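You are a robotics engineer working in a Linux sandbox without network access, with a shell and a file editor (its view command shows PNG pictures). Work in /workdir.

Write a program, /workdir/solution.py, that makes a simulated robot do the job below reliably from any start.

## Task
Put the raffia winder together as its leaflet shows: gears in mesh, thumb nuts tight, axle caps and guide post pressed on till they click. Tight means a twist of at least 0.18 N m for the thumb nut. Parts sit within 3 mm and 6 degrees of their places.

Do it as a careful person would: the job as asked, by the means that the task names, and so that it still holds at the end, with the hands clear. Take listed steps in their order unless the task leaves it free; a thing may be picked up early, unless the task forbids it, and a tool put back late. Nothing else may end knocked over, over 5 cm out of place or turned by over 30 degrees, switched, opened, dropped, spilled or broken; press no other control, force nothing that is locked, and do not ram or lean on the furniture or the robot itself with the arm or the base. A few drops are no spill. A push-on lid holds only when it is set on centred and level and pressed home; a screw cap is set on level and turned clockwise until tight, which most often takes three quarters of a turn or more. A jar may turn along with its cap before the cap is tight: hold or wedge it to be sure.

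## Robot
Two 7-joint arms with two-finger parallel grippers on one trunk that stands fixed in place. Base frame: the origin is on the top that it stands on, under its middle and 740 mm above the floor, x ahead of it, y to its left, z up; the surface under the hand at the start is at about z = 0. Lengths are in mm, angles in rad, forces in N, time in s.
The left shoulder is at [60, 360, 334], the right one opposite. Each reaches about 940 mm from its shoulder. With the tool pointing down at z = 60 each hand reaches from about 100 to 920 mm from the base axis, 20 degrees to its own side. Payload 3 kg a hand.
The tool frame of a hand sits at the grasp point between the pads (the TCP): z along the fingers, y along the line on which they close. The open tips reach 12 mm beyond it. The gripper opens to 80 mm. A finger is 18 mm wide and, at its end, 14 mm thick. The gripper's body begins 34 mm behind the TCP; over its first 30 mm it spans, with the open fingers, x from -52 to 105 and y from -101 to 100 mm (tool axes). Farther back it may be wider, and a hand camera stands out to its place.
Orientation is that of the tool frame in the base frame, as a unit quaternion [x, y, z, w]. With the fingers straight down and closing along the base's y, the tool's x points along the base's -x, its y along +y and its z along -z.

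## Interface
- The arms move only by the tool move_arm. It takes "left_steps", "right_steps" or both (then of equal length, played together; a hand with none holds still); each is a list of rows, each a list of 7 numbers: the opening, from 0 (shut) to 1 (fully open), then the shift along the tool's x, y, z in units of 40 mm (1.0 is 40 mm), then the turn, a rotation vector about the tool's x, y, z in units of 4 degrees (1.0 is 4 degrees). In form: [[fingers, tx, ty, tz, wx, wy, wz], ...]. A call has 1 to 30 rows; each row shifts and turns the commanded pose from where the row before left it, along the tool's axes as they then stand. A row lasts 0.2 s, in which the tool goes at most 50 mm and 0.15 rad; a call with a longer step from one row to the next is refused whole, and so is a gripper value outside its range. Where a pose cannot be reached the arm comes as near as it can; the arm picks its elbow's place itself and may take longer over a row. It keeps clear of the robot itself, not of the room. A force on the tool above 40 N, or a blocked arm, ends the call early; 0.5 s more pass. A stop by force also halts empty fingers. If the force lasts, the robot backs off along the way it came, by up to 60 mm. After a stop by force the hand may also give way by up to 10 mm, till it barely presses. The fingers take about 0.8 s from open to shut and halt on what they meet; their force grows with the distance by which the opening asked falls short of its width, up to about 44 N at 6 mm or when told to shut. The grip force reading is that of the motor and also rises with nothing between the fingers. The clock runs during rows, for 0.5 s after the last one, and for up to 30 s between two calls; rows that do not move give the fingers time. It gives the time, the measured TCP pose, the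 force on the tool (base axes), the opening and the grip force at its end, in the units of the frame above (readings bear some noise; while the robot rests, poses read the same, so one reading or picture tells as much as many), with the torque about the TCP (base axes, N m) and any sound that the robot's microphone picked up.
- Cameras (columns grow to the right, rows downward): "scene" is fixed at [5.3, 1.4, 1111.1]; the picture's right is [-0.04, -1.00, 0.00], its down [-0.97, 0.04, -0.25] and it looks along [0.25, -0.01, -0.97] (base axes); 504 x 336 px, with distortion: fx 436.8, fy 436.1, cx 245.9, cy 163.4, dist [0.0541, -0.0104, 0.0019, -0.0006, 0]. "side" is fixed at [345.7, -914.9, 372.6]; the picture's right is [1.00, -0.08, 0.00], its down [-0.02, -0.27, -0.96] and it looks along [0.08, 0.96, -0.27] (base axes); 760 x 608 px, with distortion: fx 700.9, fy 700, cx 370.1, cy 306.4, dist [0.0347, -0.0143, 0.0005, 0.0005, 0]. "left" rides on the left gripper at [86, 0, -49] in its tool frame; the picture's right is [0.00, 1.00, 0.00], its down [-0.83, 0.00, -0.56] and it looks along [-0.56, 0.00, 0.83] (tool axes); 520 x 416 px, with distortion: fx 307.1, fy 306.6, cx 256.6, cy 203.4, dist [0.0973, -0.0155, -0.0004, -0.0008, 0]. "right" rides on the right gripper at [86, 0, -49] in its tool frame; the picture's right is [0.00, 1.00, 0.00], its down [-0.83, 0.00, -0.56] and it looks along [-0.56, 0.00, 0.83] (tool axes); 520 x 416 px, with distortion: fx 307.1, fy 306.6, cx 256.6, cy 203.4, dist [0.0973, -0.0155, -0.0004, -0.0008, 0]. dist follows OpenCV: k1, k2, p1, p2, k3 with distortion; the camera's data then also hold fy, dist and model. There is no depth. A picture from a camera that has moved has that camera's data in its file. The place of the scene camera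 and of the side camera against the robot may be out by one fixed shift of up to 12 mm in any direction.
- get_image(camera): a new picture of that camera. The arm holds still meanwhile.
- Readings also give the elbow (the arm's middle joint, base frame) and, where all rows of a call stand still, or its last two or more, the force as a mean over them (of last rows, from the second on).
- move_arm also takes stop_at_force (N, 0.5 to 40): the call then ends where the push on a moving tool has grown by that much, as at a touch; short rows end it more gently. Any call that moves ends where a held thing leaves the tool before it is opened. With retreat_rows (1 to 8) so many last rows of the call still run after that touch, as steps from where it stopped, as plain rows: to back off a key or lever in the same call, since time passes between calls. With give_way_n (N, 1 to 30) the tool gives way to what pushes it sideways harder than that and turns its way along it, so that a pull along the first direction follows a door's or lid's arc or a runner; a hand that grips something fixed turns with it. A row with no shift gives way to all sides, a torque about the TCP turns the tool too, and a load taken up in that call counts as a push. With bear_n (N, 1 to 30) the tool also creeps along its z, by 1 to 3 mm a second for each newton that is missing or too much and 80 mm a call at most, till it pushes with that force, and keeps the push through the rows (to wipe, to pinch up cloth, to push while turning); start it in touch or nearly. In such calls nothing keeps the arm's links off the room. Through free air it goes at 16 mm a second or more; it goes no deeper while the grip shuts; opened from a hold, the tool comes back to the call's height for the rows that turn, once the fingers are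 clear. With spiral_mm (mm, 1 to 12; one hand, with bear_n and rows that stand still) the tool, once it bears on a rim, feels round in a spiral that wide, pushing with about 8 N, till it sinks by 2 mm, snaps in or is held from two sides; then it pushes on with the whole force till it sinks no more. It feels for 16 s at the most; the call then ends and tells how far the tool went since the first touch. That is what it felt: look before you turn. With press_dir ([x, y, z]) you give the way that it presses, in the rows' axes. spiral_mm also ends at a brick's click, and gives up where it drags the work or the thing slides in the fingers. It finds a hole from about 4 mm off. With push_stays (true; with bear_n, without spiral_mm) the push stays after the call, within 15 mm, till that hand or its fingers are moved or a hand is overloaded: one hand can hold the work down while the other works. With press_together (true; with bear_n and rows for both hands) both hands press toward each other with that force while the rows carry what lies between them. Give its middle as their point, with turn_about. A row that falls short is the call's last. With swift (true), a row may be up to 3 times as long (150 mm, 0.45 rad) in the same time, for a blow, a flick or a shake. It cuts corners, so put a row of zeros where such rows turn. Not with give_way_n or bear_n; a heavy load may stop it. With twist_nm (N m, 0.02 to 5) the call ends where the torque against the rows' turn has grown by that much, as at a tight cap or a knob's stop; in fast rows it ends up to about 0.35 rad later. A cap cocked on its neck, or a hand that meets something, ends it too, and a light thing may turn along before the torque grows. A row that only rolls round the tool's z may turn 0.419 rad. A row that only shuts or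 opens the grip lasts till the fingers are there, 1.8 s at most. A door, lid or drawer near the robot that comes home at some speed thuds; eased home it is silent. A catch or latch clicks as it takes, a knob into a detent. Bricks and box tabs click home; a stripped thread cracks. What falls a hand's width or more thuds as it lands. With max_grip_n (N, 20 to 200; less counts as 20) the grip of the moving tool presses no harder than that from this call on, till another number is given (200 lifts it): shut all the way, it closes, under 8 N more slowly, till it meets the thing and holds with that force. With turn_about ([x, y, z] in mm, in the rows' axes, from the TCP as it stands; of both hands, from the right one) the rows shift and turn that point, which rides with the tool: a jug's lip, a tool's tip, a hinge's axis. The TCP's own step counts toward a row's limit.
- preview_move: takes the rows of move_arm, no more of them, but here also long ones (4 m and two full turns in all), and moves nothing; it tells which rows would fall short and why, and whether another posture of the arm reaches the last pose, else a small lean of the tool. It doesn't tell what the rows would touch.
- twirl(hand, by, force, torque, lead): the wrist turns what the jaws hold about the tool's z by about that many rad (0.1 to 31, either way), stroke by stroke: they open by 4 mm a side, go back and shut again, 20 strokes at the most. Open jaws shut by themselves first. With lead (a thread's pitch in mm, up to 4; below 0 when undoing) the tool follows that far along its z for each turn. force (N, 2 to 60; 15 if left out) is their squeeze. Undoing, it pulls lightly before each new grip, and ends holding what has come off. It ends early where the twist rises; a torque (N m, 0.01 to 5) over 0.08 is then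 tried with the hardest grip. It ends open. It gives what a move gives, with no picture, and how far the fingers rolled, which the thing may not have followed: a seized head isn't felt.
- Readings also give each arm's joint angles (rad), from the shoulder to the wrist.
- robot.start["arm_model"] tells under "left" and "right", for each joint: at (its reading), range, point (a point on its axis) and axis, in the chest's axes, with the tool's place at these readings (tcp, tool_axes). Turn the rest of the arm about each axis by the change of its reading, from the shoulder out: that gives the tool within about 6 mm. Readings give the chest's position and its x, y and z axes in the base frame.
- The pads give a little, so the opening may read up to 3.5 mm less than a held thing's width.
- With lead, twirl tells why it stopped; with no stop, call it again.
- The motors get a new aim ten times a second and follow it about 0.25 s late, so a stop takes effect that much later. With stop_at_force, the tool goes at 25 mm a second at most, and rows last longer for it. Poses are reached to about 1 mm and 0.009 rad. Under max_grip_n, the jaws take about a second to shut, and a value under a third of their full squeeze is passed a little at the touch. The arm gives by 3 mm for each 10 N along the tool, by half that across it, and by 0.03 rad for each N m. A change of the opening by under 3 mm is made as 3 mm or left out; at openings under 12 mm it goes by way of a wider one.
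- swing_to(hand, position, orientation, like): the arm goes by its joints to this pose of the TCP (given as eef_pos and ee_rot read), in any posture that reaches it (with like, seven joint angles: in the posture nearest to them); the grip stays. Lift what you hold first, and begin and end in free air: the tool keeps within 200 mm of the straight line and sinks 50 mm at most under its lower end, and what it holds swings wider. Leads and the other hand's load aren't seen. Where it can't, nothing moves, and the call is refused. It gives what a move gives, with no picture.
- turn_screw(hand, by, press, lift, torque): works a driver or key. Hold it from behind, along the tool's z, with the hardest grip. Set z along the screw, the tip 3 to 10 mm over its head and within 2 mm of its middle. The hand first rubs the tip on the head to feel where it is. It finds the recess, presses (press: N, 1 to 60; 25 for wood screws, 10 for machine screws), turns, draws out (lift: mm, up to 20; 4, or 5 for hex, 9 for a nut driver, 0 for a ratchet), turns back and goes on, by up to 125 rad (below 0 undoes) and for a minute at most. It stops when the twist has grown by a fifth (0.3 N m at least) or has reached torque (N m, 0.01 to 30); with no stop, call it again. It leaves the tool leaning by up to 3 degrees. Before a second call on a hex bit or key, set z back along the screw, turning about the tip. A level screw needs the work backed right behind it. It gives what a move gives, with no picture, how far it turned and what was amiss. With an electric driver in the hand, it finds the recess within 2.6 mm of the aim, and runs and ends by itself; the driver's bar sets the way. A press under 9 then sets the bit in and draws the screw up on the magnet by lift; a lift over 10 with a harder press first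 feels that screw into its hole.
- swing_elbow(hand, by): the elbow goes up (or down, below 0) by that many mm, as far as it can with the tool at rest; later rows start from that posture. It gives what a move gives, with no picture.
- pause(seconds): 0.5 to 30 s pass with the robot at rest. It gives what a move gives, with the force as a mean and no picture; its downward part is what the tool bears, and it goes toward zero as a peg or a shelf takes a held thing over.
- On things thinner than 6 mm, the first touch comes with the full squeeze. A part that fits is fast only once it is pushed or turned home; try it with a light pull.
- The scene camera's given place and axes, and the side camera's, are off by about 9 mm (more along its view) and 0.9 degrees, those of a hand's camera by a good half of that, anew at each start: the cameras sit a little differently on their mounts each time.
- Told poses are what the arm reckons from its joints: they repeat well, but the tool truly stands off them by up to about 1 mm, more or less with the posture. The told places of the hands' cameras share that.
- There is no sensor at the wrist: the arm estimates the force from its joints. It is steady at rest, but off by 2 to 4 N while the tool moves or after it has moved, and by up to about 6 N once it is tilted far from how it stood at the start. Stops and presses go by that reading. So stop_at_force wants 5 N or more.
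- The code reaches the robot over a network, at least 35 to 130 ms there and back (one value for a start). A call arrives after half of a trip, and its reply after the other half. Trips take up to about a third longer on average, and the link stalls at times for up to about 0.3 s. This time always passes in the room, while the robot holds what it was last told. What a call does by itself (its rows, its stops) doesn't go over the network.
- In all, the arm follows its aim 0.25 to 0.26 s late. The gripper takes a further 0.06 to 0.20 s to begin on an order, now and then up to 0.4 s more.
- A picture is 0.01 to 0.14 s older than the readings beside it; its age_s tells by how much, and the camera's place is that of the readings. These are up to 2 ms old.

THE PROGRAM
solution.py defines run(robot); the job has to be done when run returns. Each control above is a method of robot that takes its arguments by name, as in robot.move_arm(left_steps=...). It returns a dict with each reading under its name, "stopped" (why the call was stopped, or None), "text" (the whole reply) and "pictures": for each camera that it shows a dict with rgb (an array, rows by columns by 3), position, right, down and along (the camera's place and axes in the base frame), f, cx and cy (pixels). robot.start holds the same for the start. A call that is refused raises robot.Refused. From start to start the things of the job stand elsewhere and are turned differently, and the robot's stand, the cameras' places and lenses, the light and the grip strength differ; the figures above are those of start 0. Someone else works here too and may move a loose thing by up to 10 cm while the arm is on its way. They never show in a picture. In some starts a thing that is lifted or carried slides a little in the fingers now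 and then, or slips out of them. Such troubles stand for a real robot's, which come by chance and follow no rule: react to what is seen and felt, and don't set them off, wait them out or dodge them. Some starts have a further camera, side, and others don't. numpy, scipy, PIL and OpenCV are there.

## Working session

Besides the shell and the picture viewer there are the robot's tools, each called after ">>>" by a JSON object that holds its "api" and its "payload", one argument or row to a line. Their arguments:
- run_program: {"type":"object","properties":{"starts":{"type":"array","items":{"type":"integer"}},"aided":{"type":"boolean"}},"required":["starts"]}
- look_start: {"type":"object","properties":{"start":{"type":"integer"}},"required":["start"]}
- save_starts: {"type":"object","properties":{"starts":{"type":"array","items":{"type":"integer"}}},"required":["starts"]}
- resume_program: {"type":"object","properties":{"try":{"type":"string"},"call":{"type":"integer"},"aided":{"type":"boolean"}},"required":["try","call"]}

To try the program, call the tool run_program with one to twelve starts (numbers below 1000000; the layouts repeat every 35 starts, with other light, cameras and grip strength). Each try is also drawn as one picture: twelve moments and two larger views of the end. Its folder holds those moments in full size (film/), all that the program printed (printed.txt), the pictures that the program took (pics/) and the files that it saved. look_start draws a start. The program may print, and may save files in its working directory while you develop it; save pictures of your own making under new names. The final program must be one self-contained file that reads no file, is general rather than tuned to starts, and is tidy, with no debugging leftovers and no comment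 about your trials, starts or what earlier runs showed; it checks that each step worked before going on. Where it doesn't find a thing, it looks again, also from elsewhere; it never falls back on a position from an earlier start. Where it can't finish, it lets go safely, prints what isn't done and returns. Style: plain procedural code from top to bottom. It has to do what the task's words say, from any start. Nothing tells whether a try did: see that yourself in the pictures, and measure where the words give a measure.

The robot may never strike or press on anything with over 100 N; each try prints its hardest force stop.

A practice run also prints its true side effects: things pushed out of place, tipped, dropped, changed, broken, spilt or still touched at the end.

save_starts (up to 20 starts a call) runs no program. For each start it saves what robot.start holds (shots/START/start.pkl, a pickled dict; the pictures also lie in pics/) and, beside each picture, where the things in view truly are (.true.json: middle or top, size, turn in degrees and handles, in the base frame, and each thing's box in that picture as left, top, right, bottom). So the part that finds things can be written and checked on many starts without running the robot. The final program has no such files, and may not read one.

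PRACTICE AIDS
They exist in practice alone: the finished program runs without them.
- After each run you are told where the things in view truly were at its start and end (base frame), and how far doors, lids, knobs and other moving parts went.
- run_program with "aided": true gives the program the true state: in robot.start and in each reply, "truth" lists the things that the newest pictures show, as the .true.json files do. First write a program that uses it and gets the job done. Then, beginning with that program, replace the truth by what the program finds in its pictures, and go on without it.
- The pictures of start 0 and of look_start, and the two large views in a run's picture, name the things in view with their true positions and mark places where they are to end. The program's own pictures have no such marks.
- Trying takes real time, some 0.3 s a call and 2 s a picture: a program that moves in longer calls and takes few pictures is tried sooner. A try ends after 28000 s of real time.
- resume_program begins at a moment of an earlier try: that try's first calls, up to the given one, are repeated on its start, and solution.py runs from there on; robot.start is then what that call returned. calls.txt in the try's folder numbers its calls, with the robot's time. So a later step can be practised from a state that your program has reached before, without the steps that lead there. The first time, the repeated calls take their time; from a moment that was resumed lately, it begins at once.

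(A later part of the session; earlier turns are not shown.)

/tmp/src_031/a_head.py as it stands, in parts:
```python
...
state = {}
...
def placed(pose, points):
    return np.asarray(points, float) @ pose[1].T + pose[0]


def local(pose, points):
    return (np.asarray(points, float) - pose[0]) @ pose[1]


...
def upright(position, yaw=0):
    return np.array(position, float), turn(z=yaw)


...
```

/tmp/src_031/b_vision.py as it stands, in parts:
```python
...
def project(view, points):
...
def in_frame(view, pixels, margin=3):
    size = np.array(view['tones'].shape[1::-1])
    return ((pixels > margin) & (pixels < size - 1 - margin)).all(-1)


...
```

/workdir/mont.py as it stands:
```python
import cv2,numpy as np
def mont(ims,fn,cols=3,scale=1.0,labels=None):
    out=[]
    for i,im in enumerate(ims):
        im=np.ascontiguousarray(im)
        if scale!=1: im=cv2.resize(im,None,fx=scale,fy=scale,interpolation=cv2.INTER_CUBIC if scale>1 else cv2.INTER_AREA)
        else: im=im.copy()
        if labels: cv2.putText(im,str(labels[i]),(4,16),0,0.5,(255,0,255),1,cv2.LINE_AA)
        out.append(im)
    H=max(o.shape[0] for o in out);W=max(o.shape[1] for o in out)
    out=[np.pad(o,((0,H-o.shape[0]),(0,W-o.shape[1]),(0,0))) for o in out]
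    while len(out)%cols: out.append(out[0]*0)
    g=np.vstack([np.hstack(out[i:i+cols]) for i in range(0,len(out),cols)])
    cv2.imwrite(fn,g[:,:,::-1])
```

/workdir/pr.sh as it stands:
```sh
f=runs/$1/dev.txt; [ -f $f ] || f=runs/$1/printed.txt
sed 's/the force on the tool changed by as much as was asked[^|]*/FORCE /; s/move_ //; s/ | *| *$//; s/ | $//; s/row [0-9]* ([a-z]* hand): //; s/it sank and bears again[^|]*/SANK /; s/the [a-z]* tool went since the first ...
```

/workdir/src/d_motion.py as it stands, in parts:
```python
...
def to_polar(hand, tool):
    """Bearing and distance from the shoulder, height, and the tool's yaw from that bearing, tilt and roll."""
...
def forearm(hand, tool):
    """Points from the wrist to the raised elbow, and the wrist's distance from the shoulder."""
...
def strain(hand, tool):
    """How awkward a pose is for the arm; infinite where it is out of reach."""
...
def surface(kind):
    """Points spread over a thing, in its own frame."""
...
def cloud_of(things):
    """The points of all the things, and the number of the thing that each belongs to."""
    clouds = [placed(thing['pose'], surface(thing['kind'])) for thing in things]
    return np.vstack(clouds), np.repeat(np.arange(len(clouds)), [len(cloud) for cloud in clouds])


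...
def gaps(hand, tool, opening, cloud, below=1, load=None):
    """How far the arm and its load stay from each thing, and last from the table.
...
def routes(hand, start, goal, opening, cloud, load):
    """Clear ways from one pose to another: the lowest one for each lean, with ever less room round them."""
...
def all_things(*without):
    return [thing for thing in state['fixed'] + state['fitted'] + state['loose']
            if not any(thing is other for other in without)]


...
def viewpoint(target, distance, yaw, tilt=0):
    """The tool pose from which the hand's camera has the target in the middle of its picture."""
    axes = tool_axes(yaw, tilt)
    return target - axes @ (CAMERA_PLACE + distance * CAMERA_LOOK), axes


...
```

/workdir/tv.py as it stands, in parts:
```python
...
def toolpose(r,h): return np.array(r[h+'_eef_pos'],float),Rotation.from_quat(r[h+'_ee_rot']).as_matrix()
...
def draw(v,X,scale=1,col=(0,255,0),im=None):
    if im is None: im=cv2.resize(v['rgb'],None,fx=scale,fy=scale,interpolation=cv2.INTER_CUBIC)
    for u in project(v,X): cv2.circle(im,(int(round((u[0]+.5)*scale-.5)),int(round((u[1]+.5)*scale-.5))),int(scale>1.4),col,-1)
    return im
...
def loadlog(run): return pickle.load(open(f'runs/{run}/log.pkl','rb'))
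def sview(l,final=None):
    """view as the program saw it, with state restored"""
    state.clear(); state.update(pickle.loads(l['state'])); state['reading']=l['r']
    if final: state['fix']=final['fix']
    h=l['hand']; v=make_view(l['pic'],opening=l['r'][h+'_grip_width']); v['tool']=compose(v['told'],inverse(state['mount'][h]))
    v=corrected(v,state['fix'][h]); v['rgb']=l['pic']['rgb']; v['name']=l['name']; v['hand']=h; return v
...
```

>>> {"api": "run_program", "payload": {
  "starts": [3,19,28,56,61,27,29,30,31,32,33,34],
  "aided": true
}}

```text
start 3: the program ran to its end; ended at 1191 s after 558 calls; force stops 2, the hardest at 40 N; side effects: none; picture: runs/031_start3/film.png
truly, at the start (base frame, mm): brass bush middle [214.0, -291.0, 5.0], turned 56.0 degrees; brass bush middle [227.0, -22.0, 5.0], turned -132.0 degrees; brass bush middle [233.0, -201.0, 5.0], turned 157.0 degrees; large gear middle [354.0, -610.0, 20.0], turned 156.0 degrees; small gear middle [273.0, -248.0, 20.0], turned -4.0 degrees; middle gear middle [282.0, -399.0, 9.0], turned -148.0 degrees; pillar middle [174.0, -239.0, 14.0], turned 157.0 degrees; pillar middle [445.0, -220.0, 14.0], turned -72.0 degrees; gear guard middle [500.0, -235.0, 15.0], turned -90.0 degrees; hand wheel middle [606.0, -570.0, 20.0], turned -180.0 degrees; reel middle [344.0, 64.0, 27.0], turned -70.0 degrees; card core middle [156.0, -150.0, 24.0], turned 156.0 degrees; top flange middle [450.0, 90.0, 9.0], turned 62.0 degrees; small raffia spool middle [148.0, -53.0, 25.0], turned 139.0 degrees; thumb nut middle [446.0, -320.0, 7.0], turned 73.0 degrees; thumb nut middle [420.0, -489.0, 7.0], turned 133.0 degrees
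truly, at the end (base frame, mm): brass bush middle [385.0, -330.0, 23.0], turned 22.0 degrees; brass bush middle [385.0, -237.0, 23.0], turned 172.0 degrees; brass bush middle [385.0, -276.0, 23.0], turned 111.0 degrees; large gear middle [385.0, -330.0, 48.0], turned -176.0 degrees; small gear middle [385.0, -237.0, 48.0], turned 95.0 degrees; middle gear middle [385.0, -276.0, 37.0], turned 131.0 degrees; pillar middle [385.0, -393.0, 32.0], turned -173.0 degrees; pillar middle [385.0, -183.0, 32.0], turned -6.0 degrees; gear guard middle [386.0, -288.0, 49.0], turned -90.0 degrees; hand wheel middle [385.0, -330.0, 74.0], turned -86.0 degrees; reel middle [385.0, -237.0, 80.0], turned -86.0 degrees; card core middle [386.0, -236.0, 83.0], turned 126.0 degrees; top flange middle [385.0, -237.0, 115.0], turned 17.0 degrees; small raffia spool middle [386.0, -87.0, 43.0], turned 80.0 degrees; thumb nut middle [385.0, -183.0, 59.0], turned 173.0 degrees; thumb nut middle [385.0, -393.0, 59.0], turned 176.0 degrees
Looking for it again: the reel slipped from the fingers.
Looking for it again: the post slipped from the fingers.
Stopped: the right arm was stopped on its way. Not fitted: post

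start 19: the program ran to its end; ended at 1538 s after 619 calls; force stops 1, the hardest at 40 N; side effects: none; picture: runs/031_start19/film.png
truly, at the start (base frame, mm): brass bush middle [331.0, 383.0, 5.0], turned 44.0 degrees; brass bush middle [476.0, -274.0, 5.0], turned 162.0 degrees; brass bush middle [338.0, -397.0, 5.0], turned -135.0 degrees; large gear middle [177.0, -492.0, 20.0], turned 103.0 degrees; small gear middle [448.0, -222.0, 20.0], turned -106.0 degrees; middle gear middle [165.0, -200.0, 9.0], turned 15.0 degrees; pillar middle [297.0, 57.0, 14.0], turned -132.0 degrees; pillar middle [140.0, 38.0, 14.0], turned -88.0 degrees; gear guard middle [500.0, -85.0, 15.0], turned -90.0 degrees; hand wheel middle [477.0, -419.0, 20.0], turned 54.0 degrees; reel middle [281.0, -126.0, 27.0], turned 149.0 degrees; card core middle [462.0, 217.0, 24.0], turned 51.0 degrees; top flange middle [172.0, 197.0, 9.0], turned -157.0 degrees; small raffia spool middle [366.0, 273.0, 25.0], turned -16.0 degrees; thumb nut middle [282.0, 7.0, 7.0], turned 81.0 degrees; thumb nut middle [369.0, -538.0, 7.0], turned 121.0 degrees
truly, at the end (base frame, mm): brass bush middle [385.0, -180.0, 23.0], turned -127.0 degrees; brass bush middle [385.0, -87.0, 23.0], turned -91.0 degrees; large gear middle [385.0, -180.0, 48.0], turned 179.0 degrees; small gear middle [385.0, -87.0, 48.0], turned -96.0 degrees; middle gear middle [385.0, -126.0, 37.0], turned -18.0 degrees; pillar middle [385.0, -33.0, 32.0], turned -117.0 degrees; gear guard middle [385.0, -137.0, 49.0], turned -90.0 degrees; hand wheel middle [385.0, -180.0, 74.0], turned -91.0 degrees; reel middle [385.0, -87.0, 80.0], turned 175.0 degrees; card core middle [386.0, -87.0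, 83.0], turned 36.0 degrees; top flange middle [385.0, -87.0, 115.0], turned -157.0 degrees; small raffia spool middle [385.0, 63.0, 43.0], turned -120.0 degrees; thumb nut middle [385.0, -33.0, 59.0], turned 14.0 degrees; thumb nut middle [385.0, -243.0, 59.0], turned 67.0 degrees; axle cap middle [385.0, -180.0, 80.0], turned 158.0 degrees; axle cap middle [385.0, -87.0, 136.0], turned 23.0 degrees
Looking for it again: the nut slipped from the fingers.
Looking for it again: the nut slipped from the fingers.
Looking for it again: the cap slipped from the fingers.
The winder is put together.

start 28: the program ran to its end; ended at 1717 s after 813 calls; force stops 0; side effects: none; picture: runs/031_start28/film.png
truly, at the start (base frame, mm): brass bush middle [482.0, 27.0, 5.0], turned 157.0 degrees; brass bush middle [219.0, 350.0, 5.0], turned -7.0 degrees; brass bush middle [224.0, -213.0, 5.0], turned -21.0 degrees; large gear middle [291.0, 51.0, 20.0], turned 12.0 degrees; small gear middle [263.0, -272.0, 20.0], turned -95.0 degrees; middle gear middle [335.0, -228.0, 9.0], turned -153.0 degrees; pillar middle [450.0, 181.0, 14.0], turned 103.0 degrees; pillar middle [417.0, 339.0, 14.0], turned -31.0 degrees; gear guard middle [500.0, 65.0, 15.0], turned -90.0 degrees; hand wheel middle [149.0, 114.0, 20.0], turned 83.0 degrees; reel middle [332.0, 347.0, 27.0], turned -16.0 degrees; card core middle [426.0, 443.0, 24.0], turned 69.0 degrees; top flange middle [211.0, 240.0, 9.0], turned -87.0 degrees; small raffia spool middle [515.0, 379.0, 25.0], turned -92.0 degrees; thumb nut middle [261.0, 168.0, 7.0], turned -169.0 degrees; thumb nut middle [512.0, -186.0, 7.0], turned -179.0 degrees
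truly, at the end (base frame, mm): brass bush middle [385.0, -30.0, 23.0], turned 113.0 degrees; brass bush middle [385.0, 24.0, 23.0], turned -68.0 degrees; brass bush middle [385.0, 63.0, 23.0], turned -10.0 degrees; large gear middle [385.0, -30.0, 48.0], turned -8.0 degrees; small gear middle [385.0, 63.0, 48.0], turned -63.0 degrees; middle gear middle [385.0, 24.0, 37.0], turned -173.0 degrees; pillar middle [385.0, -92.0, 32.0], turned 13.0 degrees; pillar middle [385.0, 117.0, 32.0], turned -61.0 degrees; gear guard middle [385.0, 13.0, 49.0], turned -90.0 degrees; hand wheel middle [385.0, -30.0, 74.0], turned -97.0 degrees; reel middle [385.0, 63.0, 80.0], turned -61.0 degrees; card core middle [385.0, 63.0, 83.0], turned 24.0 degrees; top flange middle [385.0, 63.0, 115.0], turned -87.0 degrees; small raffia spool middle [385.0, 212.0, 43.0], turned -138.0 degrees; thumb nut middle [385.0, 117.0, 59.0], turned -103.0 degrees; thumb nut middle [385.0, -93.0, 59.0], turned -165.0 degrees
The winder is put together.

start 56: the program ran to its end; ended at 1081 s after 487 calls; force stops 1, the hardest at 41 N; side effects: none; picture: runs/031_start56/film.png
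truly, at the start (base frame, mm): brass bush middle [355.0, 216.0, 5.0], turned 28.0 degrees; brass bush middle [218.0, -313.0, 5.0], turned 96.0 degrees; brass bush middle [233.0, -58.0, 5.0], turned -12.0 degrees; large gear middle [103.0, -214.0, 20.0], turned -65.0 degrees; small gear middle [242.0, -112.0, 20.0], turned -18.0 degrees; middle gear middle [206.0, -498.0, 9.0], turned -65.0 degrees; pillar middle [226.0, 252.0, 14.0], turned -47.0 degrees; pillar middle [96.0, 67.0, 14.0], turned 19.0 degrees; gear guard middle [450.0, -85.0, 15.0], turned -90.0 degrees; hand wheel middle [475.0, -376.0, 20.0], turned 28.0 degrees; reel middle [289.0, 164.0, 27.0], turned 20.0 degrees; card core middle [282.0, 364.0, 24.0], turned 48.0 degrees; top flange middle [393.0, 325.0, 9.0], turned -155.0 degrees; small raffia spool middle [437.0, 169.0, 25.0], turned 132.0 degrees; thumb nut middle [292.0, -305.0, 7.0], turned -78.0 degrees; thumb nut middle [250.0, -412.0, 7.0], turned -62.0 degrees
truly, at the end (base frame, mm): brass bush middle [335.0, -87.0, 23.0], turned -36.0 degrees; brass bush middle [335.0, -180.0, 23.0], turned 113.0 degrees; large gear middle [335.0, -180.0, 48.0], turned -85.0 degrees; small gear middle [335.0, -87.0, 48.0], turned 97.0 degrees; middle gear middle [335.0, -126.0, 37.0], turned 40.0 degrees; pillar middle [335.0, -243.0, 32.0], turned -100.0 degrees; pillar middle [335.0, -33.0, 32.0], turned -9.0 degrees; gear guard middle [335.0, -137.0, 49.0], turned -90.0 degrees; hand wheel middle [335.0, -180.0, 74.0], turned -85.0 degrees; reel middle [335.0, -87.0, 80.0], turned 5.0 degrees; card core middle [335.0, -88.0, 83.0], turned 2.0 degrees; top flange middle [335.0, -87.0, 115.0], turned 159.0 degrees; small raffia spool middle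 [335.0, 62.0, 43.0], turned 73.0 degrees; thumb nut middle [335.0, -243.0, 59.0], turned 24.0 degrees; thumb nut middle [335.0, -33.0, 59.0], turned 66.0 degrees; axle cap middle [335.0, -87.0, 136.0], turned -38.0 degrees
The winder is put together.

start 61: the program ran to its end; ended at 997 s after 480 calls; force stops 1, the hardest at 41 N; side effects: none; picture: runs/031_start61/film.png
truly, at the start (base frame, mm): brass bush middle [302.0, -143.0, 5.0], turned 114.0 degrees; brass bush middle [459.0, 32.0, 5.0], turned -27.0 degrees; brass bush middle [374.0, 306.0, 5.0], turned 165.0 degrees; large gear middle [142.0, 45.0, 20.0], turned -64.0 degrees; small gear middle [260.0, 202.0, 20.0], turned 47.0 degrees; middle gear middle [298.0, 85.0, 9.0], turned 75.0 degrees; pillar middle [314.0, 200.0, 14.0], turned -151.0 degrees; pillar middle [472.0, 309.0, 14.0], turned 89.0 degrees; gear guard middle [500.0, 65.0, 15.0], turned -90.0 degrees; hand wheel middle [436.0, -216.0, 20.0], turned 14.0 degrees; reel middle [319.0, 373.0, 27.0], turned -173.0 degrees; card core middle [310.0, 507.0, 24.0], turned 142.0 degrees; top flange middle [156.0, 151.0, 9.0], turned -135.0 degrees; small raffia spool middle [173.0, 253.0, 25.0], turned 21.0 degrees; thumb nut middle [334.0, -215.0, 7.0], turned -108.0 degrees; thumb nut middle [159.0, -46.0, 7.0], turned -167.0 degrees
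truly, at the end (base frame, mm): brass bush middle [385.0, 63.0, 23.0], turned 119.0 degrees; brass bush middle [385.0, -30.0, 23.0], turned -68.0 degrees; brass bush middle [385.0, 24.0, 23.0], turned 145.0 degrees; large gear middle [385.0, -30.0, 48.0], turned -8.0 degrees; small gear middle [385.0, 63.0, 48.0], turned 116.0 degrees; middle gear middle [385.0, 24.0, 37.0], turned 7.0 degrees; pillar middle [385.0, -92.0, 32.0], turned 129.0 degrees; pillar middle [385.0, 117.0, 32.0], turned 141.0 degrees; gear guard middle [386.0, 13.0, 49.0], turned -90.0 degrees; hand wheel middle [385.0, -30.0, 74.0], turned -97.0 degrees; reel middle [385.0, 64.0, 80.0], turned -154.0 degrees; card core middle [384.0, 64.0, 83.0], turned 53.0 degrees; top flange middle [385.0, 63.0, 115.0], turned -115.0 degrees; small raffia spool middle [384.0, 214.0, 43.0], turned 22.0 degrees; thumb nut middle [385.0, 117.0, 59.0], turned -94.0 degrees; thumb nut middle [385.0, -93.0, 59.0], turned 128.0 degrees
The winder is put together.

start 27: the program ran to its end; ended at 956 s after 452 calls; force stops 0; side effects: none; picture: runs/031_start27/film.png
truly, at the start (base frame, mm): brass bush middle [461.0, 71.0, 5.0], turned -17.0 degrees; brass bush middle [110.0, 84.0, 5.0], turned 106.0 degrees; brass bush middle [479.0, -100.0, 5.0], turned -171.0 degrees; large gear middle [418.0, -273.0, 20.0], turned -22.0 degrees; small gear middle [144.0, -168.0, 20.0], turned -153.0 degrees; middle gear middle [271.0, 93.0, 9.0], turned 93.0 degrees; pillar middle [477.0, 318.0, 14.0], turned -102.0 degrees; pillar middle [318.0, 36.0, 14.0], turned 80.0 degrees; gear guard middle [500.0, 65.0, 15.0], turned -90.0 degrees; hand wheel middle [130.0, -57.0, 20.0],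 turned 159.0 degrees; reel middle [316.0, 281.0, 27.0], turned -39.0 degrees; card core middle [97.0, 223.0, 24.0], turned -165.0 degrees; top flange middle [180.0, 144.0, 9.0], turned 111.0 degrees; small raffia spool middle [365.0, 410.0, 25.0], turned -57.0 degrees; thumb nut middle [281.0, 168.0, 7.0], turned 167.0 degrees; thumb nut middle [429.0, -153.0, 7.0], turned 112.0 degrees
truly, at the end (base frame, mm): brass bush middle [385.0, -30.0, 23.0], turned 111.0 degrees; brass bush middle [385.0, 24.0, 23.0], turned 51.0 degrees; brass bush middle [385.0, 63.0, 23.0], turned -160.0 degrees; large gear middle [385.0, -30.0, 48.0], turned -1.0 degrees; small gear middle [385.0, 63.0, 48.0], turned -96.0 degrees; middle gear middle [385.0, 24.0, 37.0], turned 47.0 degrees; pillar middle [385.0, 117.0, 32.0], turned 140.0 degrees; pillar middle [385.0, -93.0, 32.0], turned 20.0 degrees; gear guard middle [385.0, 12.0, 49.0], turned -90.0 degrees; hand wheel middle [385.0, -30.0, 74.0], turned -91.0 degrees; reel middle [385.0, 63.0, 80.0], turned -8.0 degrees; card core middle [385.0, 64.0, 83.0], turned -165.0 degrees; top flange middle [385.0, 63.0, 115.0], turned 95.0 degrees; small raffia spool middle [384.0, 213.0, 43.0], turned -87.0 degrees; thumb nut middle [385.0, -93.0, 59.0], turned -142.0 degrees; thumb nut middle [385.0, 117.0, 59.0], turned 136.0 degrees
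The winder is put together.

start 29: the program ran to its end; ended at 433 s after 223 calls; force stops 0; side effects: none; picture: runs/031_start29/film.png
truly, at the start (base frame, mm): brass bush middle [298.0, 149.0, 5.0], turned -153.0 degrees; brass bush middle [470.0, -131.0, 5.0], turned 3.0 degrees; brass bush middle [449.0, 73.0, 5.0], turned 126.0 degrees; large gear middle [143.0, -195.0, 20.0], turned -4.0 degrees; small gear middle [240.0, -106.0, 20.0], turned -161.0 degrees; middle gear middle [214.0, 20.0, 9.0], turned 15.0 degrees; pillar middle [297.0, 272.0, 14.0], turned 10.0 degrees; pillar middle [276.0, 9.0, 14.0], turned 159.0 degrees; gear guard middle [500.0, 15.0, 15.0], turned -90.0 degrees; hand wheel middle [350.0, -408.0, 20.0], turned -174.0 degrees; reel middle [458.0, 339.0, 27.0], turned -93.0 degrees; card core middle [229.0, 210.0, 24.0], turned 109.0 degrees; top flange middle [281.0, 377.0, 9.0], turned 99.0 degrees; small raffia spool middle [468.0, 470.0, 25.0], turned -127.0 degrees; thumb nut middle [417.0, -337.0, 7.0], turned 15.0 degrees; thumb nut middle [411.0, -267.0, 7.0], turned 114.0 degrees
truly, at the end (base frame, mm): 
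Looking for it again: the guard slipped from the fingers.
Stopped: the guard cannot be gripped. Not fitted: guard, nut, nut, wheel, reel, core, flange, cap, cap, spool, post

start 30: the program ran to its end; ended at 981 s after 457 calls; force stops 1, the hardest at 40 N; side effects: none; picture: runs/031_start30/film.png
truly, at the start (base frame, mm): brass bush middle [228.0, 164.0, 5.0], turned -114.0 degrees; brass bush middle [477.0, -57.0, 5.0], turned 64.0 degrees; brass bush middle [301.0, -37.0, 5.0], turned 142.0 degrees; large gear middle [120.0, -90.0, 20.0], turned 98.0 degrees; small gear middle [250.0, 428.0, 20.0], turned -58.0 degrees; middle gear middle [397.0, -170.0, 9.0], turned 17.0 degrees; pillar middle [341.0, 399.0, 14.0], turned -116.0 degrees; pillar middle [515.0, 455.0, 14.0], turned -76.0 degrees; gear guard middle [500.0, 165.0, 15.0], turned -90.0 degrees; hand wheel middle [180.0, 19.0, 20.0], turned 91.0 degrees; reel middle [296.0, 165.0, 27.0], turned 6.0 degrees; card core middle [556.0, 518.0, 24.0], turned 73.0 degrees; top flange middle [407.0, 401.0, 9.0], turned -15.0 degrees; small raffia spool middle [351.0, 498.0, 25.0], turned 135.0 degrees; thumb nut middle [302.0, -124.0, 7.0], turned -103.0 degrees; thumb nut middle [120.0, -232.0, 7.0], turned -110.0 degrees
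truly, at the end (base frame, mm): brass bush middle [385.0, 70.0, 23.0], turned -118.0 degrees; brass bush middle [385.0, 124.0, 23.0], turned 34.0 degrees; brass bush middle [385.0, 163.0, 23.0], turned -142.0 degrees; large gear middle [385.0, 70.0, 48.0], turned -82.0 degrees; small gear middle [385.0, 163.0, 48.0], turned -72.0 degrees; middle gear middle [385.0, 124.0, 37.0], turned 12.0 degrees; pillar middle [385.0, 7.0, 32.0], turned -160.0 degrees; pillar middle [385.0, 217.0, 32.0], turned -39.0 degrees; gear guard middle [385.0, 113.0, 49.0], turned -90.0 degrees; hand wheel middle [386.0, 70.0, 74.0], turned -82.0 degrees; reel middle [385.0, 163.0, 80.0], turned 19.0 degrees; card core middle [384.0, 163.0, 83.0], turned 58.0 degrees; top flange middle [385.0, 163.0, 115.0], turned 36.0 degrees; small raffia spool middle [385.0, 313.0, 43.0], turned 134.0 degrees; thumb nut middle [385.0, 7.0, 59.0], turned -31.0 degrees; thumb nut middle [385.0, 217.0, 59.0], turned -105.0 degrees
The winder is put together.

start 31: the program ran to its end; ended at 1078 s after 483 calls; force stops 0; side effects: none; picture: runs/031_start31/film.png
truly, at the start (base frame, mm): brass bush middle [257.0, 235.0, 5.0], turned -78.0 degrees; brass bush middle [290.0, -335.0, 5.0], turned 112.0 degrees; brass bush middle [502.0, 112.0, 5.0], turned 126.0 degrees; large gear middle [98.0, -221.0, 20.0], turned -56.0 degrees; small gear middle [281.0, -148.0, 20.0], turned 35.0 degrees; middle gear middle [464.0, -324.0, 9.0], turned 103.0 degrees; pillar middle [234.0, -23.0, 14.0], turned 113.0 degrees; pillar middle [293.0, -45.0, 14.0], turned -155.0 degrees; gear guard middle [500.0, -35.0, 15.0], turned -90.0 degrees; hand wheel middle [232.0, -485.0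, 20.0], turned -168.0 degrees; reel middle [478.0, 401.0, 27.0], turned 50.0 degrees; card core middle [179.0, 196.0, 24.0], turned -52.0 degrees; top flange middle [344.0, 329.0, 9.0], turned -155.0 degrees; small raffia spool middle [223.0, 93.0, 25.0], turned 92.0 degrees; thumb nut middle [539.0, -345.0, 7.0], turned -75.0 degrees; thumb nut middle [450.0, -233.0, 7.0], turned -4.0 degrees
truly, at the end (base frame, mm): brass bush middle [385.0, -37.0, 23.0], turned -93.0 degrees; brass bush middle [385.0, -76.0, 23.0], turned 173.0 degrees; brass bush middle [385.0, -130.0, 23.0], turned 101.0 degrees; large gear middle [385.0, -130.0, 48.0], turned -5.0 degrees; small gear middle [385.0, -37.0, 48.0], turned 77.0 degrees; middle gear middle [385.0, -76.0, 37.0], turned 29.0 degrees; pillar middle [386.0, 17.0, 32.0], turned 116.0 degrees; pillar middle [385.0, -193.0, 32.0], turned -67.0 degrees; gear guard middle [386.0, -89.0, 49.0], turned -90.0 degrees; hand wheel middle [385.0, -130.0, 74.0], turned -95.0 degrees; reel middle [385.0, -37.0, 80.0], turned 76.0 degrees; card core middle [384.0, -36.0, 83.0], turned -36.0 degrees; top flange middle [385.0, -37.0, 115.0], turned 160.0 degrees; small raffia spool middle [385.0, 114.0, 43.0], turned 121.0 degrees; thumb nut middle [385.0, -193.0, 59.0], turned -36.0 degrees; thumb nut middle [385.0, 17.0, 59.0], turned 70.0 degrees
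Looking for it again: the small gear slipped from the fingers.
Looking for it again: the nut slipped from the fingers.
The winder is put together.

start 32: the program ran to its end; ended at 1111 s after 504 calls; force stops 0; side effects: none; picture: runs/031_start32/film.png
truly, at the start (base frame, mm): brass bush middle [225.0, -193.0, 5.0], turned -25.0 degrees; brass bush middle [263.0, 94.0, 5.0], turned 97.0 degrees; brass bush middle [370.0, -344.0, 5.0], turned -75.0 degrees; large gear middle [344.0, -409.0, 20.0], turned 98.0 degrees; small gear middle [270.0, -72.0, 20.0], turned 84.0 degrees; middle gear middle [165.0, 110.0, 9.0], turned 155.0 degrees; pillar middle [436.0, 265.0, 14.0], turned 138.0 degrees; pillar middle [301.0, 0.0, 14.0], turned 9.0 degrees; gear guard middle [500.0, -35.0, 15.0], turned -90.0 degrees; hand wheel middle [453.0, -356.0, 20.0], turned 8.0 degrees; reel middle [328.0, 197.0, 27.0], turned -160.0 degrees; card core middle [499.0, 400.0, 24.0], turned -171.0 degrees; top flange middle [207.0, 282.0, 9.0], turned -117.0 degrees; small raffia spool middle [328.0, 313.0, 25.0], turned -3.0 degrees; thumb nut middle [216.0, -269.0, 7.0], turned 127.0 degrees; thumb nut middle [301.0, -237.0, 7.0], turned -132.0 degrees
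truly, at the end (base frame, mm): brass bush middle [385.0, -130.0, 23.0], turned -101.0 degrees; brass bush middle [385.0, -37.0, 23.0], turned 117.0 degrees; brass bush middle [385.0, -76.0, 23.0], turned 100.0 degrees; large gear middle [385.0, -130.0, 48.0], turned 160.0 degrees; small gear middle [385.0, -37.0, 48.0], turned 113.0 degrees; middle gear middle [385.0, -76.0, 37.0], turned -174.0 degrees; pillar middle [385.0, -193.0, 32.0], turned 126.0 degrees; pillar middle [385.0, 17.0, 32.0], turned -52.0 degrees; gear guard middle [385.0, -88.0, 49.0], turned -90.0 degrees; hand wheel middle [385.0, -131.0, 74.0], turned -110.0 degrees; reel middle [385.0, -37.0, 80.0], turned -157.0 degrees; card core middle [385.0, -36.0, 83.0], turned 145.0 degrees; top flange middle [385.0, -37.0, 115.0], turned -115.0 degrees; small raffia spool middle [385.0, 114.0, 43.0], turned -30.0 degrees; thumb nut middle [385.0, 17.0, 59.0], turned 127.0 degrees; thumb nut middle [385.0, -193.0, 59.0], turned -90.0 degrees
The winder is put together.

start 33: the program ran to its end; ended at 1099 s after 502 calls; force stops 1, the hardest at 40 N; side effects: none; picture: runs/031_start33/film.png
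truly, at the start (base frame, mm): brass bush middle [395.0, 289.0, 5.0], turned 87.0 degrees; brass bush middle [323.0, 274.0, 5.0], turned 91.0 degrees; brass bush middle [195.0, 30.0, 5.0], turned -37.0 degrees; large gear middle [463.0, -360.0, 20.0], turned 159.0 degrees; small gear middle [168.0, -161.0, 20.0], turned -14.0 degrees; middle gear middle [206.0, -268.0, 9.0], turned 10.0 degrees; pillar middle [307.0, 93.0, 14.0], turned -39.0 degrees; pillar middle [239.0, 99.0, 14.0], turned 40.0 degrees; gear guard middle [500.0, 65.0, 15.0], turned -90.0 degrees; hand wheel middle [250.0, -52.0, 20.0], turned -61.0 degrees; reel middle [239.0, 272.0, 27.0], turned 98.0 degrees; card core middle [217.0, 326.0, 24.0], turned 27.0 degrees; top flange middle [252.0, 166.0, 9.0], turned -57.0 degrees; small raffia spool middle [390.0, 388.0, 25.0], turned -130.0 degrees; thumb nut middle [220.0, -379.0, 7.0], turned -71.0 degrees; thumb nut middle [376.0, -215.0, 7.0], turned -147.0 degrees
truly, at the end (base frame, mm): brass bush middle [385.0, -30.0, 23.0], turned 97.0 degrees; brass bush middle [385.0, 24.0, 23.0], turned 56.0 degrees; brass bush middle [385.0, 63.0, 23.0], turned -161.0 degrees; large gear middle [385.0, -30.0, 48.0], turned -179.0 degrees; small gear middle [385.0, 63.0, 48.0], turned -89.0 degrees; middle gear middle [385.0, 24.0, 37.0], turned -46.0 degrees; pillar middle [385.0, -93.0, 32.0], turned 51.0 degrees; pillar middle [385.0, 117.0, 32.0], turned 72.0 degrees; gear guard middle [385.0, 13.0, 49.0], turned -90.0 degrees; hand wheel middle [385.0, -30.0, 74.0], turned -89.0 degrees; reel middle [385.0, 63.0, 80.0], turned 92.0 degrees; card core middle [385.0, 63.0, 83.0], turned -47.0 degrees; top flange middle [385.0, 63.0, 115.0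], turned -57.0 degrees; small raffia spool middle [386.0, 214.0, 43.0], turned -163.0 degrees; thumb nut middle [385.0, 117.0, 59.0], turned 38.0 degrees; thumb nut middle [385.0, -93.0, 59.0], turned -140.0 degrees
Looking for it again: the wheel slipped from the fingers.
The winder is put together.

start 34: the program ran to its end; ended at 1145 s after 527 calls; force stops 0; side effects: none; picture: runs/031_start34/film.png
truly, at the start (base frame, mm): brass bush middle [88.0, 94.0, 5.0], turned 130.0 degrees; brass bush middle [233.0, -18.0, 5.0], turned -171.0 degrees; brass bush middle [320.0, -457.0, 5.0], turned -95.0 degrees; large gear middle [225.0, -354.0, 20.0], turned 83.0 degrees; small gear middle [194.0, 68.0, 20.0], turned 91.0 degrees; middle gear middle [381.0, -425.0, 9.0], turned 21.0 degrees; pillar middle [207.0, -63.0, 14.0], turned -8.0 degrees; pillar middle [256.0, -223.0, 14.0], turned -30.0 degrees; gear guard middle [500.0, -135.0, 15.0], turned -90.0 degrees; hand wheel middle [494.0, -322.0, 20.0], turned 12.0 degrees; reel middle [556.0, 92.0, 27.0], turned -81.0 degrees; card core middle [370.0, 245.0, 24.0], turned 55.0 degrees; top flange middle [542.0, 197.0, 9.0], turned 132.0 degrees; small raffia spool middle [357.0, 104.0, 25.0], turned -149.0 degrees; thumb nut middle [339.0, -564.0, 7.0], turned 11.0 degrees; thumb nut middle [512.0, -515.0, 7.0], turned 53.0 degrees
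truly, at the end (base frame, mm): brass bush middle [385.0, -176.0, 23.0], turned 53.0 degrees; brass bush middle [385.0, -230.0, 23.0], turned -102.0 degrees; brass bush middle [385.0, -137.0, 23.0], turned -66.0 degrees; large gear middle [385.0, -230.0, 48.0], turned -180.0 degrees; small gear middle [385.0, -137.0, 48.0], turned 91.0 degrees; middle gear middle [385.0, -176.0, 37.0], turned -2.0 degrees; pillar middle [385.0, -83.0, 32.0], turned -8.0 degrees; pillar middle [385.0, -293.0, 32.0], turned -5.0 degrees; gear guard middle [385.0, -188.0, 49.0], turned -90.0 degrees; hand wheel middle [385.0, -230.0, 74.0], turned -90.0 degrees; reel middle [385.0, -137.0, 80.0], turned 0.0 degrees; card core middle [384.0, -137.0, 83.0], turned 26.0 degrees; top flange middle [385.0, -137.0, 115.0], turned 88.0 degrees; small raffia spool middle [385.0, 14.0, 43.0], turned -179.0 degrees; thumb nut middle [385.0, -83.0, 59.0], turned 138.0 degrees; thumb nut middle [385.0, -293.0, 59.0], turned 123.0 degrees
Looking for it again: the bush slipped from the fingers.
Looking for it again: the middle gear slipped from the fingers.
Looking for it again: the wheel slipped from the fingers.
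The winder is put together.
```

```bash
cd /workdir; sh pr.sh 031_start3 200 | sed -n '/===== 18/,$p' | head -30; echo; sh pr.sh 031_start29 200 | sed -n '/===== 8/,$p' | head -20
export OMP_NUM_THREADS=1 OPENBLAS_NUM_THREADS=1 PYTHONPATH=.:$PYTHONPATH; cat > /tmp/t.py <<'E'
from tv import *
ims=[]
L=loadlog('031_start3'); P=[l for l in L if l['name'].split()[1:]==['post']]
print([l['name'] for l in P])
ims+=[l['pic']['rgb'] for l in P[1:4]]
L=loadlog('031_start29'); P=[l for l in L if l['name'].split()[1:]==['guard']]
print([l['name'] for l in P])
v=sview(P[-1]); print([ (x['name'],x['centre'],x['tilt'],x['yaw']) for x in (P[-1]['truth']['things'] if isinstance(P[-1]['truth'],dict) else P[-1]['truth']) if 'guard' in x['name']])
ims+=[l['pic']['rgb'] for l in P[-3:]]
while len(ims)<6: ims.append(ims[0]*0)
cv2.imwrite('/tmp/a.png',np.vstack([np.hstack(ims[:3]),np.hstack(ims[3:6])])[...,::-1])
E
python /tmp/t.py
```

```text
[482] ===== 18 post t 1074.6
[488] r [484.7 -45. 148.4] F [0. 1. 0.4] Mz -0.12 w 0.0 | the held thing left the tool; the commanded pose is now the meas
[488] search ['post'] []
[555] r [594.9 1.6 180.2] F [0. 0.3 1.8] Mz -0.12 w 0.0 | the force on the tool passed its limit at 40 N (the readings are
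[558] end t 1190.8 cpu 246

[203] ===== 8 guard t 365.9
[210] pick guard [485.9 15.2 12.3] r541 y52 t-0 ro-4 score 1 False w 55.6 err [-14.1 0.2 -0.2] tilt 0 yawerr -0.0
[216] pick guard [485. 16.7 12.2] r538 y52 t0 ro-0 score 1 True w 43.7 err [-0. -0.3 -0.3] tilt 0 yawerr -0.5
[218] r [469.1 -31.4 170.3] F [0.1 -1. 0.7] Mz -0.05 w 0.0 | the held thing left the tool; the commanded pose is now the meas
[218] caught False
[218] search ['guard'] []
[221] find guard [451.3 15.5 0.6] 0.9 0 
[221] found [([451.0, 15.0, 1.0], 0, 0.9, '')]
[223] end t 433.1 cpu 117
['485 post', '491 post', '494 post', '497 post', '500 post', '503 post', '506 post', '509 post', '514 post', '517 post', '522 post', '525 post', '528 post', '531 post', '537 post', '543 post', '546 post', '549 post', '552 post']
['206 guard', '213 guard', '221 guard']
[]
```

View /tmp/a.png

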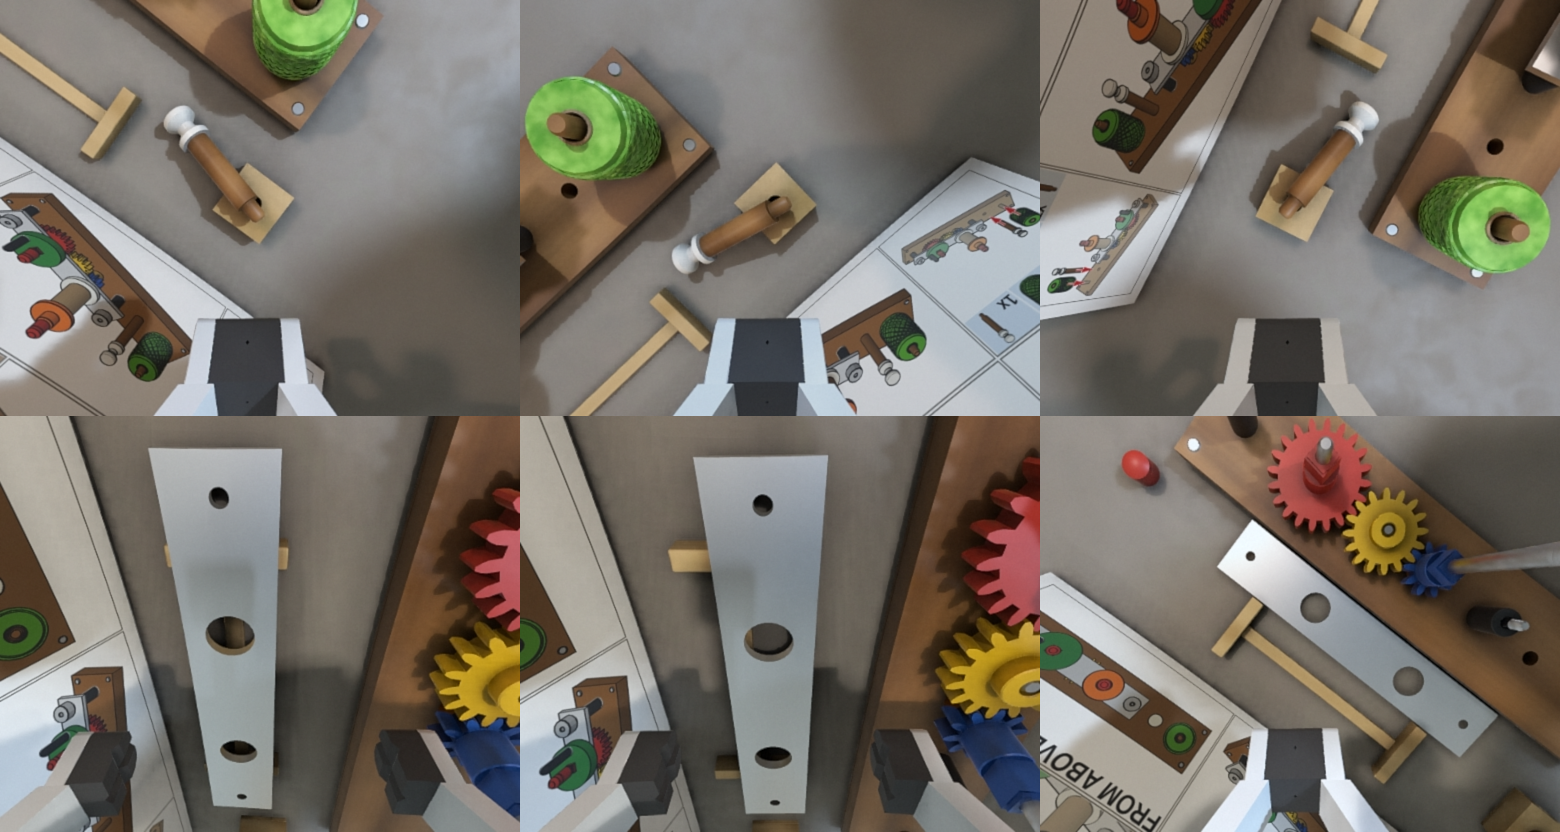

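```bash
cd /workdir && export OMP_NUM_THREADS=1 OPENBLAS_NUM_THREADS=1 PYTHONPATH=.:$PYTHONPATH; cat > /tmp/t.py <<'E'
import glob,re,numpy as np
for f in sorted(glob.glob('runs/0[23]*/dev.txt')):
    pick=None;kind=None
    for l in open(f):
        m=re.match(r'\[\d+\] ===== \d+ (.*) t',l)
        if m: kind=m.group(1); pick=None
        m=re.search(r'pick (.*?) \[(.*?)\].*True',l)
        if m: pick=np.array(m.group(2).split(),float)
        if 'left the tool' in l:
            p=np.array(re.search(r'[lr] \[(.*?)\]',l).group(1).split(),float)
            print(f[5:-8],kind,'z',p[2],'across',None if pick is None else round(np.linalg.norm((p-pick)[:2])),end=' | ')
E
python /tmp/t.py; echo; grep -c "" runs/031_start3/calls.txt; sed -n '552,557p' runs/031_start3/calls.txt | cut -c1-250; cat > /tmp/t2.py <<'E'
from tv import *
L=loadlog('031_start3'); l=L[-1]; v=sview(l); h='right'
print(toolpose(l['r'],h)[0],to_polar(h,toolpose(l['r'],h)),l['r']['right_joint angles'],l['r']['right_elbow'],'left',l['r']['left_eef_pos'],l['r']['left_elbow'])
print([(t['kind'],t['pose'][0].round()) for t in state['fixed']])
E
python /tmp/t2.py; ls runs/031_start3/film; grep -a "ELBOW\|PREVIEW" runs/031_start3/dev.txt | tail -5 | cut -c1-200
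```

```text
025_start9 None z 172.4 across None | 026_start2 cap z 130.2 across 298 | 026_start23 nut z 84.8 across 175 | 026_start5 nut z 163.2 across 226 | 026_start7 nut z 77.6 across None | 026_start8 bush z 131.4 across 78 | 026_start8 bush z 170.6 across 20 | 026_start8 nut z 83.9 across 87 | 028_start18 nut z 129.5 across 26 | 028_start19 middle gear z 90.1 across 100 | 028_start3 bush z 74.8 across 222 | 028_start3 small gear z 209.7 across 37 | 028_start3 nut z 129.9 across 190 | 028_start3 nut z 131.1 across 268 | 029_start39 None z 81.7 across 36 | 030_start25 large gear z 93.8 across 150 | 030_start26 pillar z 85.5 across None | 030_start26 nut z 84.4 across 142 | 031_start19 nut z 74.4 across None | 031_start19 nut z 74.0 across None | 031_start19 cap z 131.1 across 47 | 031_start29 guard z 170.3 across 51 | 031_start3 reel z 119.0 across None | 031_start3 post z 148.4 across None | 031_start31 small gear z 86.0 across None | 031_start31 nut z 73.9 across None | 031_start32 spool z 89.0 across 207 | 031_start33 wheel z 74.9 across None | 031_start34 bush z 73.9 across None | 031_start34 middle gear z 82.3 across None | 031_start34 wheel z 130.4 across 11 | 
558
552 1174.4 s get_image
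553 1174.7 s preview_move
554 1181.3 s move_arm
555 1183.4 s move_arm
556 1183.5 s preview_move
557 1190.0 s move_arm
[ 131.  -677.1  215.3] [-77.38 324.95 215.3    0.02  27.82  -0.05] [-0.714, -0.246, -0.637, 2.574, -0.129, 1.258, 0.12] [17.8, -389.0, 657.0] left [288.0, 687.4, 330.0] [-37.0, 354.0, 646.1]
[('base', array([ 385., -235.,    0.])), ('stand', array([485., -45.,   0.])), ('leaflet', array([ 553., -223.,    0.])), ('wall', array([ 775., -234.,    0.])), ('mast', array([0., 0., 0.])), ('rest', array([ 500., -315.,    0.])), ('tie', array([ 500., -235.,    0.])), ('rest', array([ 500., -155.,    0.])), ('pedestal', array([ 60., 360.,   0.])), ('pedestal', array([  60., -360.,    0.]))]
00_0s.png
01_38s.png
02_64s.png
03_129s.png
04_193s.png
05_283s.png
06_354s.png
07_513s.png
08_647s.png
09_892s.png
10_1044s.png
11_1191s.png
```

View /workdir/runs/031_start3/film.png

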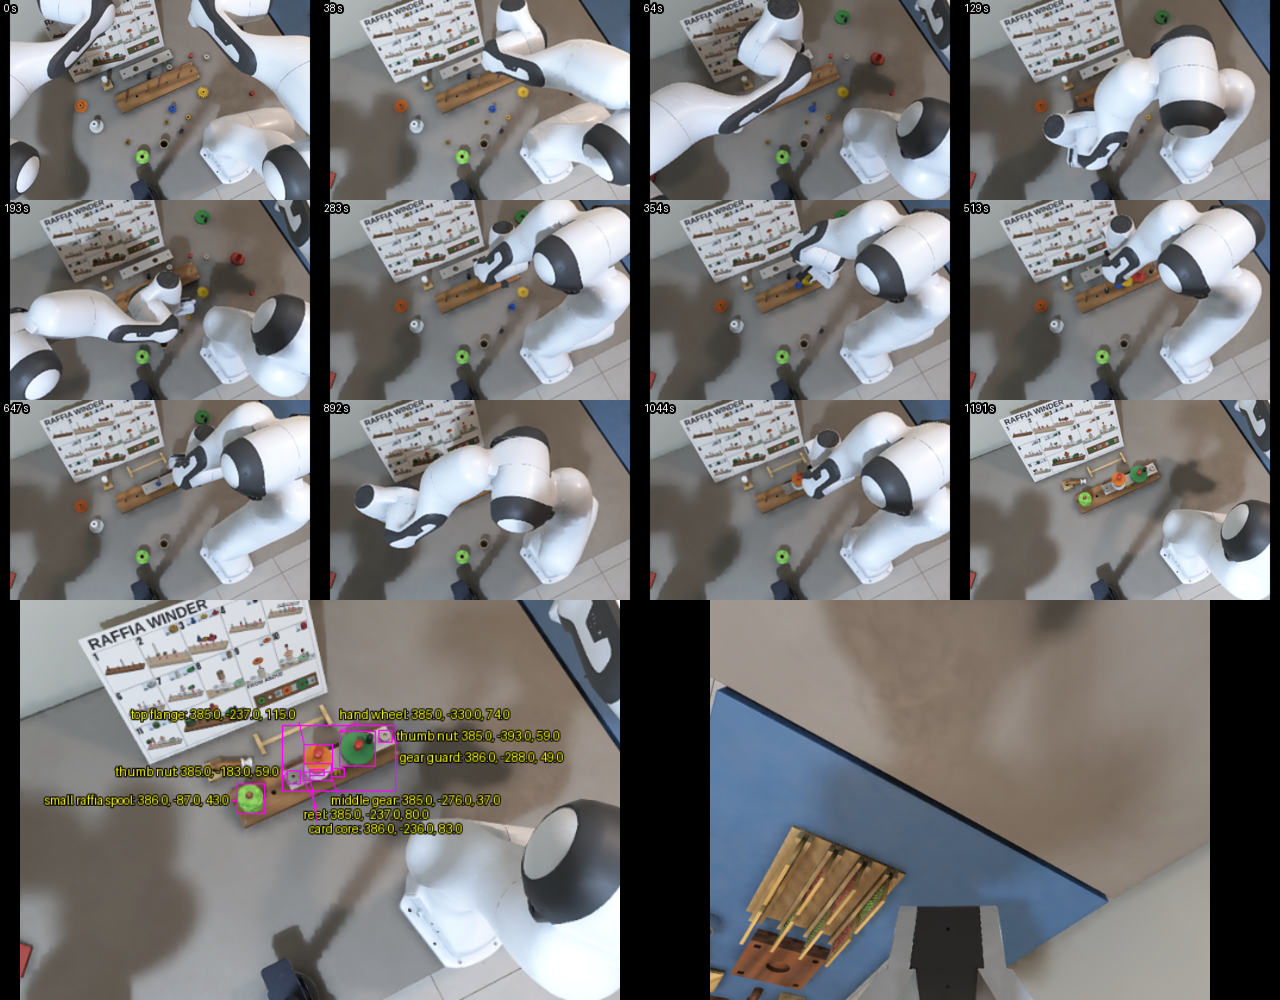

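```bash
cd /workdir && export OMP_NUM_THREADS=1 OPENBLAS_NUM_THREADS=1 PYTHONPATH=.:$PYTHONPATH; cat > /tmp/t2.py <<'E'
from tv import *
L=loadlog('031_start3'); l=L[-1]; v=sview(l); h='right'
things=all_things(); cloud=cloud_of(things); names=[t['kind'] for t in things]+['table']
start=toolpose(l['r'],h)
target=placed(state['kit']['right'],[220,210,0]); bearing=to_polar(h,upright(target))[0]
for yaw in (0,-40,40,-80,80):
  for tilt in (28,42,12,55):
    p=viewpoint(target,300,bearing+yaw,tilt); g=gaps(h,p,80,cloud,15)
    if strain(h,p)<np.inf and g.min()>15:
        print(yaw,tilt,p[0],names[g.argmin()],g.min())
        for q in next(routes(h,start,p,0,cloud,None),[])[-8:]:
            g=gaps(h,q,0,cloud,15); print('   ',q[0],to_polar(h,q)[3:],names[g.argmin()],round(g.min()),forearm(h,q)[0][[0,1,-1]].round().tolist())
        sys.exit()
E
python /tmp/t2.py; cp runs/031_start3/film/11_1191s.png /tmp/b.png; ls runs/031_start3/pics | tail -4
```

```text
0 12 [571.81 -44.81 212.68] leaflet 35.817601349916906
    [ 598.05 -174.22  215.3 ] [ 0.   13.83 -0.01] leaflet 22 [[645.0, -158.0, 416.0], [564.0, -186.0, 437.0], [229.0, -302.0, 608.0]]
    [ 592.78 -131.19  215.3 ] [ 0.   13.22 -0.  ] leaflet 26 [[636.0, -113.0, 417.0], [558.0, -146.0, 437.0], [230.0, -287.0, 603.0]]
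    [584.06 -87.96 215.3 ] [ 0.   12.61 -0.  ] leaflet 30 [[624.0, -67.0, 417.0], [548.0, -107.0, 437.0], [230.0, -272.0, 599.0]]
    [571.81 -44.81 215.3 ] [ 0. 12.  0.] leaflet 37 [[608.0, -22.0, 418.0], [535.0, -67.0, 436.0], [229.0, -256.0, 594.0]]
    [571.81 -44.81 215.3 ] [ 0. 12.  0.] leaflet 37 [[608.0, -22.0, 418.0], [535.0, -67.0, 436.0], [229.0, -256.0, 594.0]]
    [571.81 -44.81 212.68] [ 0. 12.  0.] leaflet 36 [[608.0, -22.0, 415.0], [535.0, -67.0, 433.0], [230.0, -256.0, 593.0]]
    [571.81 -44.81 212.68] [ 0. 12.  0.] leaflet 36 [[608.0, -22.0, 415.0], [535.0, -67.0, 433.0], [230.0, -256.0, 593.0]]
    [571.81 -44.81 212.68] [ 0. 12.  0.] leaflet 36 [[608.0, -22.0, 415.0], [535.0, -67.0, 433.0], [230.0, -256.0, 593.0]]
600_right.json
600_right.png
603_right.json
603_right.png
```

```bash
cd /workdir && export OMP_NUM_THREADS=1 OPENBLAS_NUM_THREADS=1 PYTHONPATH=.:$PYTHONPATH; sed -i 's/for yaw in (0,-40,40,-80,80)/for yaw in (80,40,0)/; s/target,300/target,240/' /tmp/t2.py; python /tmp/t2.py; cat > /tmp/t3.py <<'E'
from tv import *
L=loadlog('031_start3'); ims=[]
lf=None
for l in L[-19:]:
    v=sview(l); lf=[t for t in state['fixed'] if t['kind']=='leaflet'][0]
    P=placed(lf['pose'],surface('leaflet'))
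    if in_frame(v,project(v,placed(lf['pose'],[[100,209,150]])))[0]: ims.append(draw(v,P[local(v['camera'],P)[:,2]>20],1))
print(len(ims)); ims=(ims+[ims[0]*0]*3)[:3]
cv2.imwrite('/tmp/a.png',np.hstack(ims)[...,::-1])
E
python /tmp/t3.py
```

```text
80 28 [594.46   1.27 155.34] leaflet 18.263538797357736
    [523.17 -46.92 215.3 ] [77.57 28.    0.  ] leaflet 73 [[487.0, 43.0, 398.0], [417.0, -8.0, 410.0], [179.0, -243.0, 616.0]]
    [558.82 -22.82 215.3 ] [77.57 28.    0.  ] leaflet 49 [[523.0, 68.0, 398.0], [452.0, 16.0, 410.0], [202.0, -224.0, 595.0]]
    [594.46   1.27 215.3 ] [77.57 28.    0.  ] leaflet 49 [[559.0, 92.0, 398.0], [488.0, 41.0, 409.0], [226.0, -205.0, 569.0]]
    [594.46   1.27 215.3 ] [77.57 28.    0.  ] leaflet 49 [[559.0, 92.0, 398.0], [488.0, 41.0, 409.0], [226.0, -205.0, 569.0]]
    [594.46   1.27 195.31] [77.57 28.    0.  ] leaflet 41 [[559.0, 92.0, 378.0], [488.0, 40.0, 390.0], [231.0, -201.0, 563.0]]
    [594.46   1.27 155.34] [77.57 28.    0.  ] leaflet 22 [[559.0, 92.0, 338.0], [490.0, 38.0, 351.0], [241.0, -192.0, 549.0]]
    [594.46   1.27 155.34] [77.57 28.    0.  ] leaflet 22 [[559.0, 92.0, 338.0], [490.0, 38.0, 351.0], [241.0, -192.0, 549.0]]
    [594.46   1.27 155.34] [77.57 28.    0.  ] leaflet 22 [[559.0, 92.0, 338.0], [490.0, 38.0, 351.0], [241.0, -192.0, 549.0]]
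1
```

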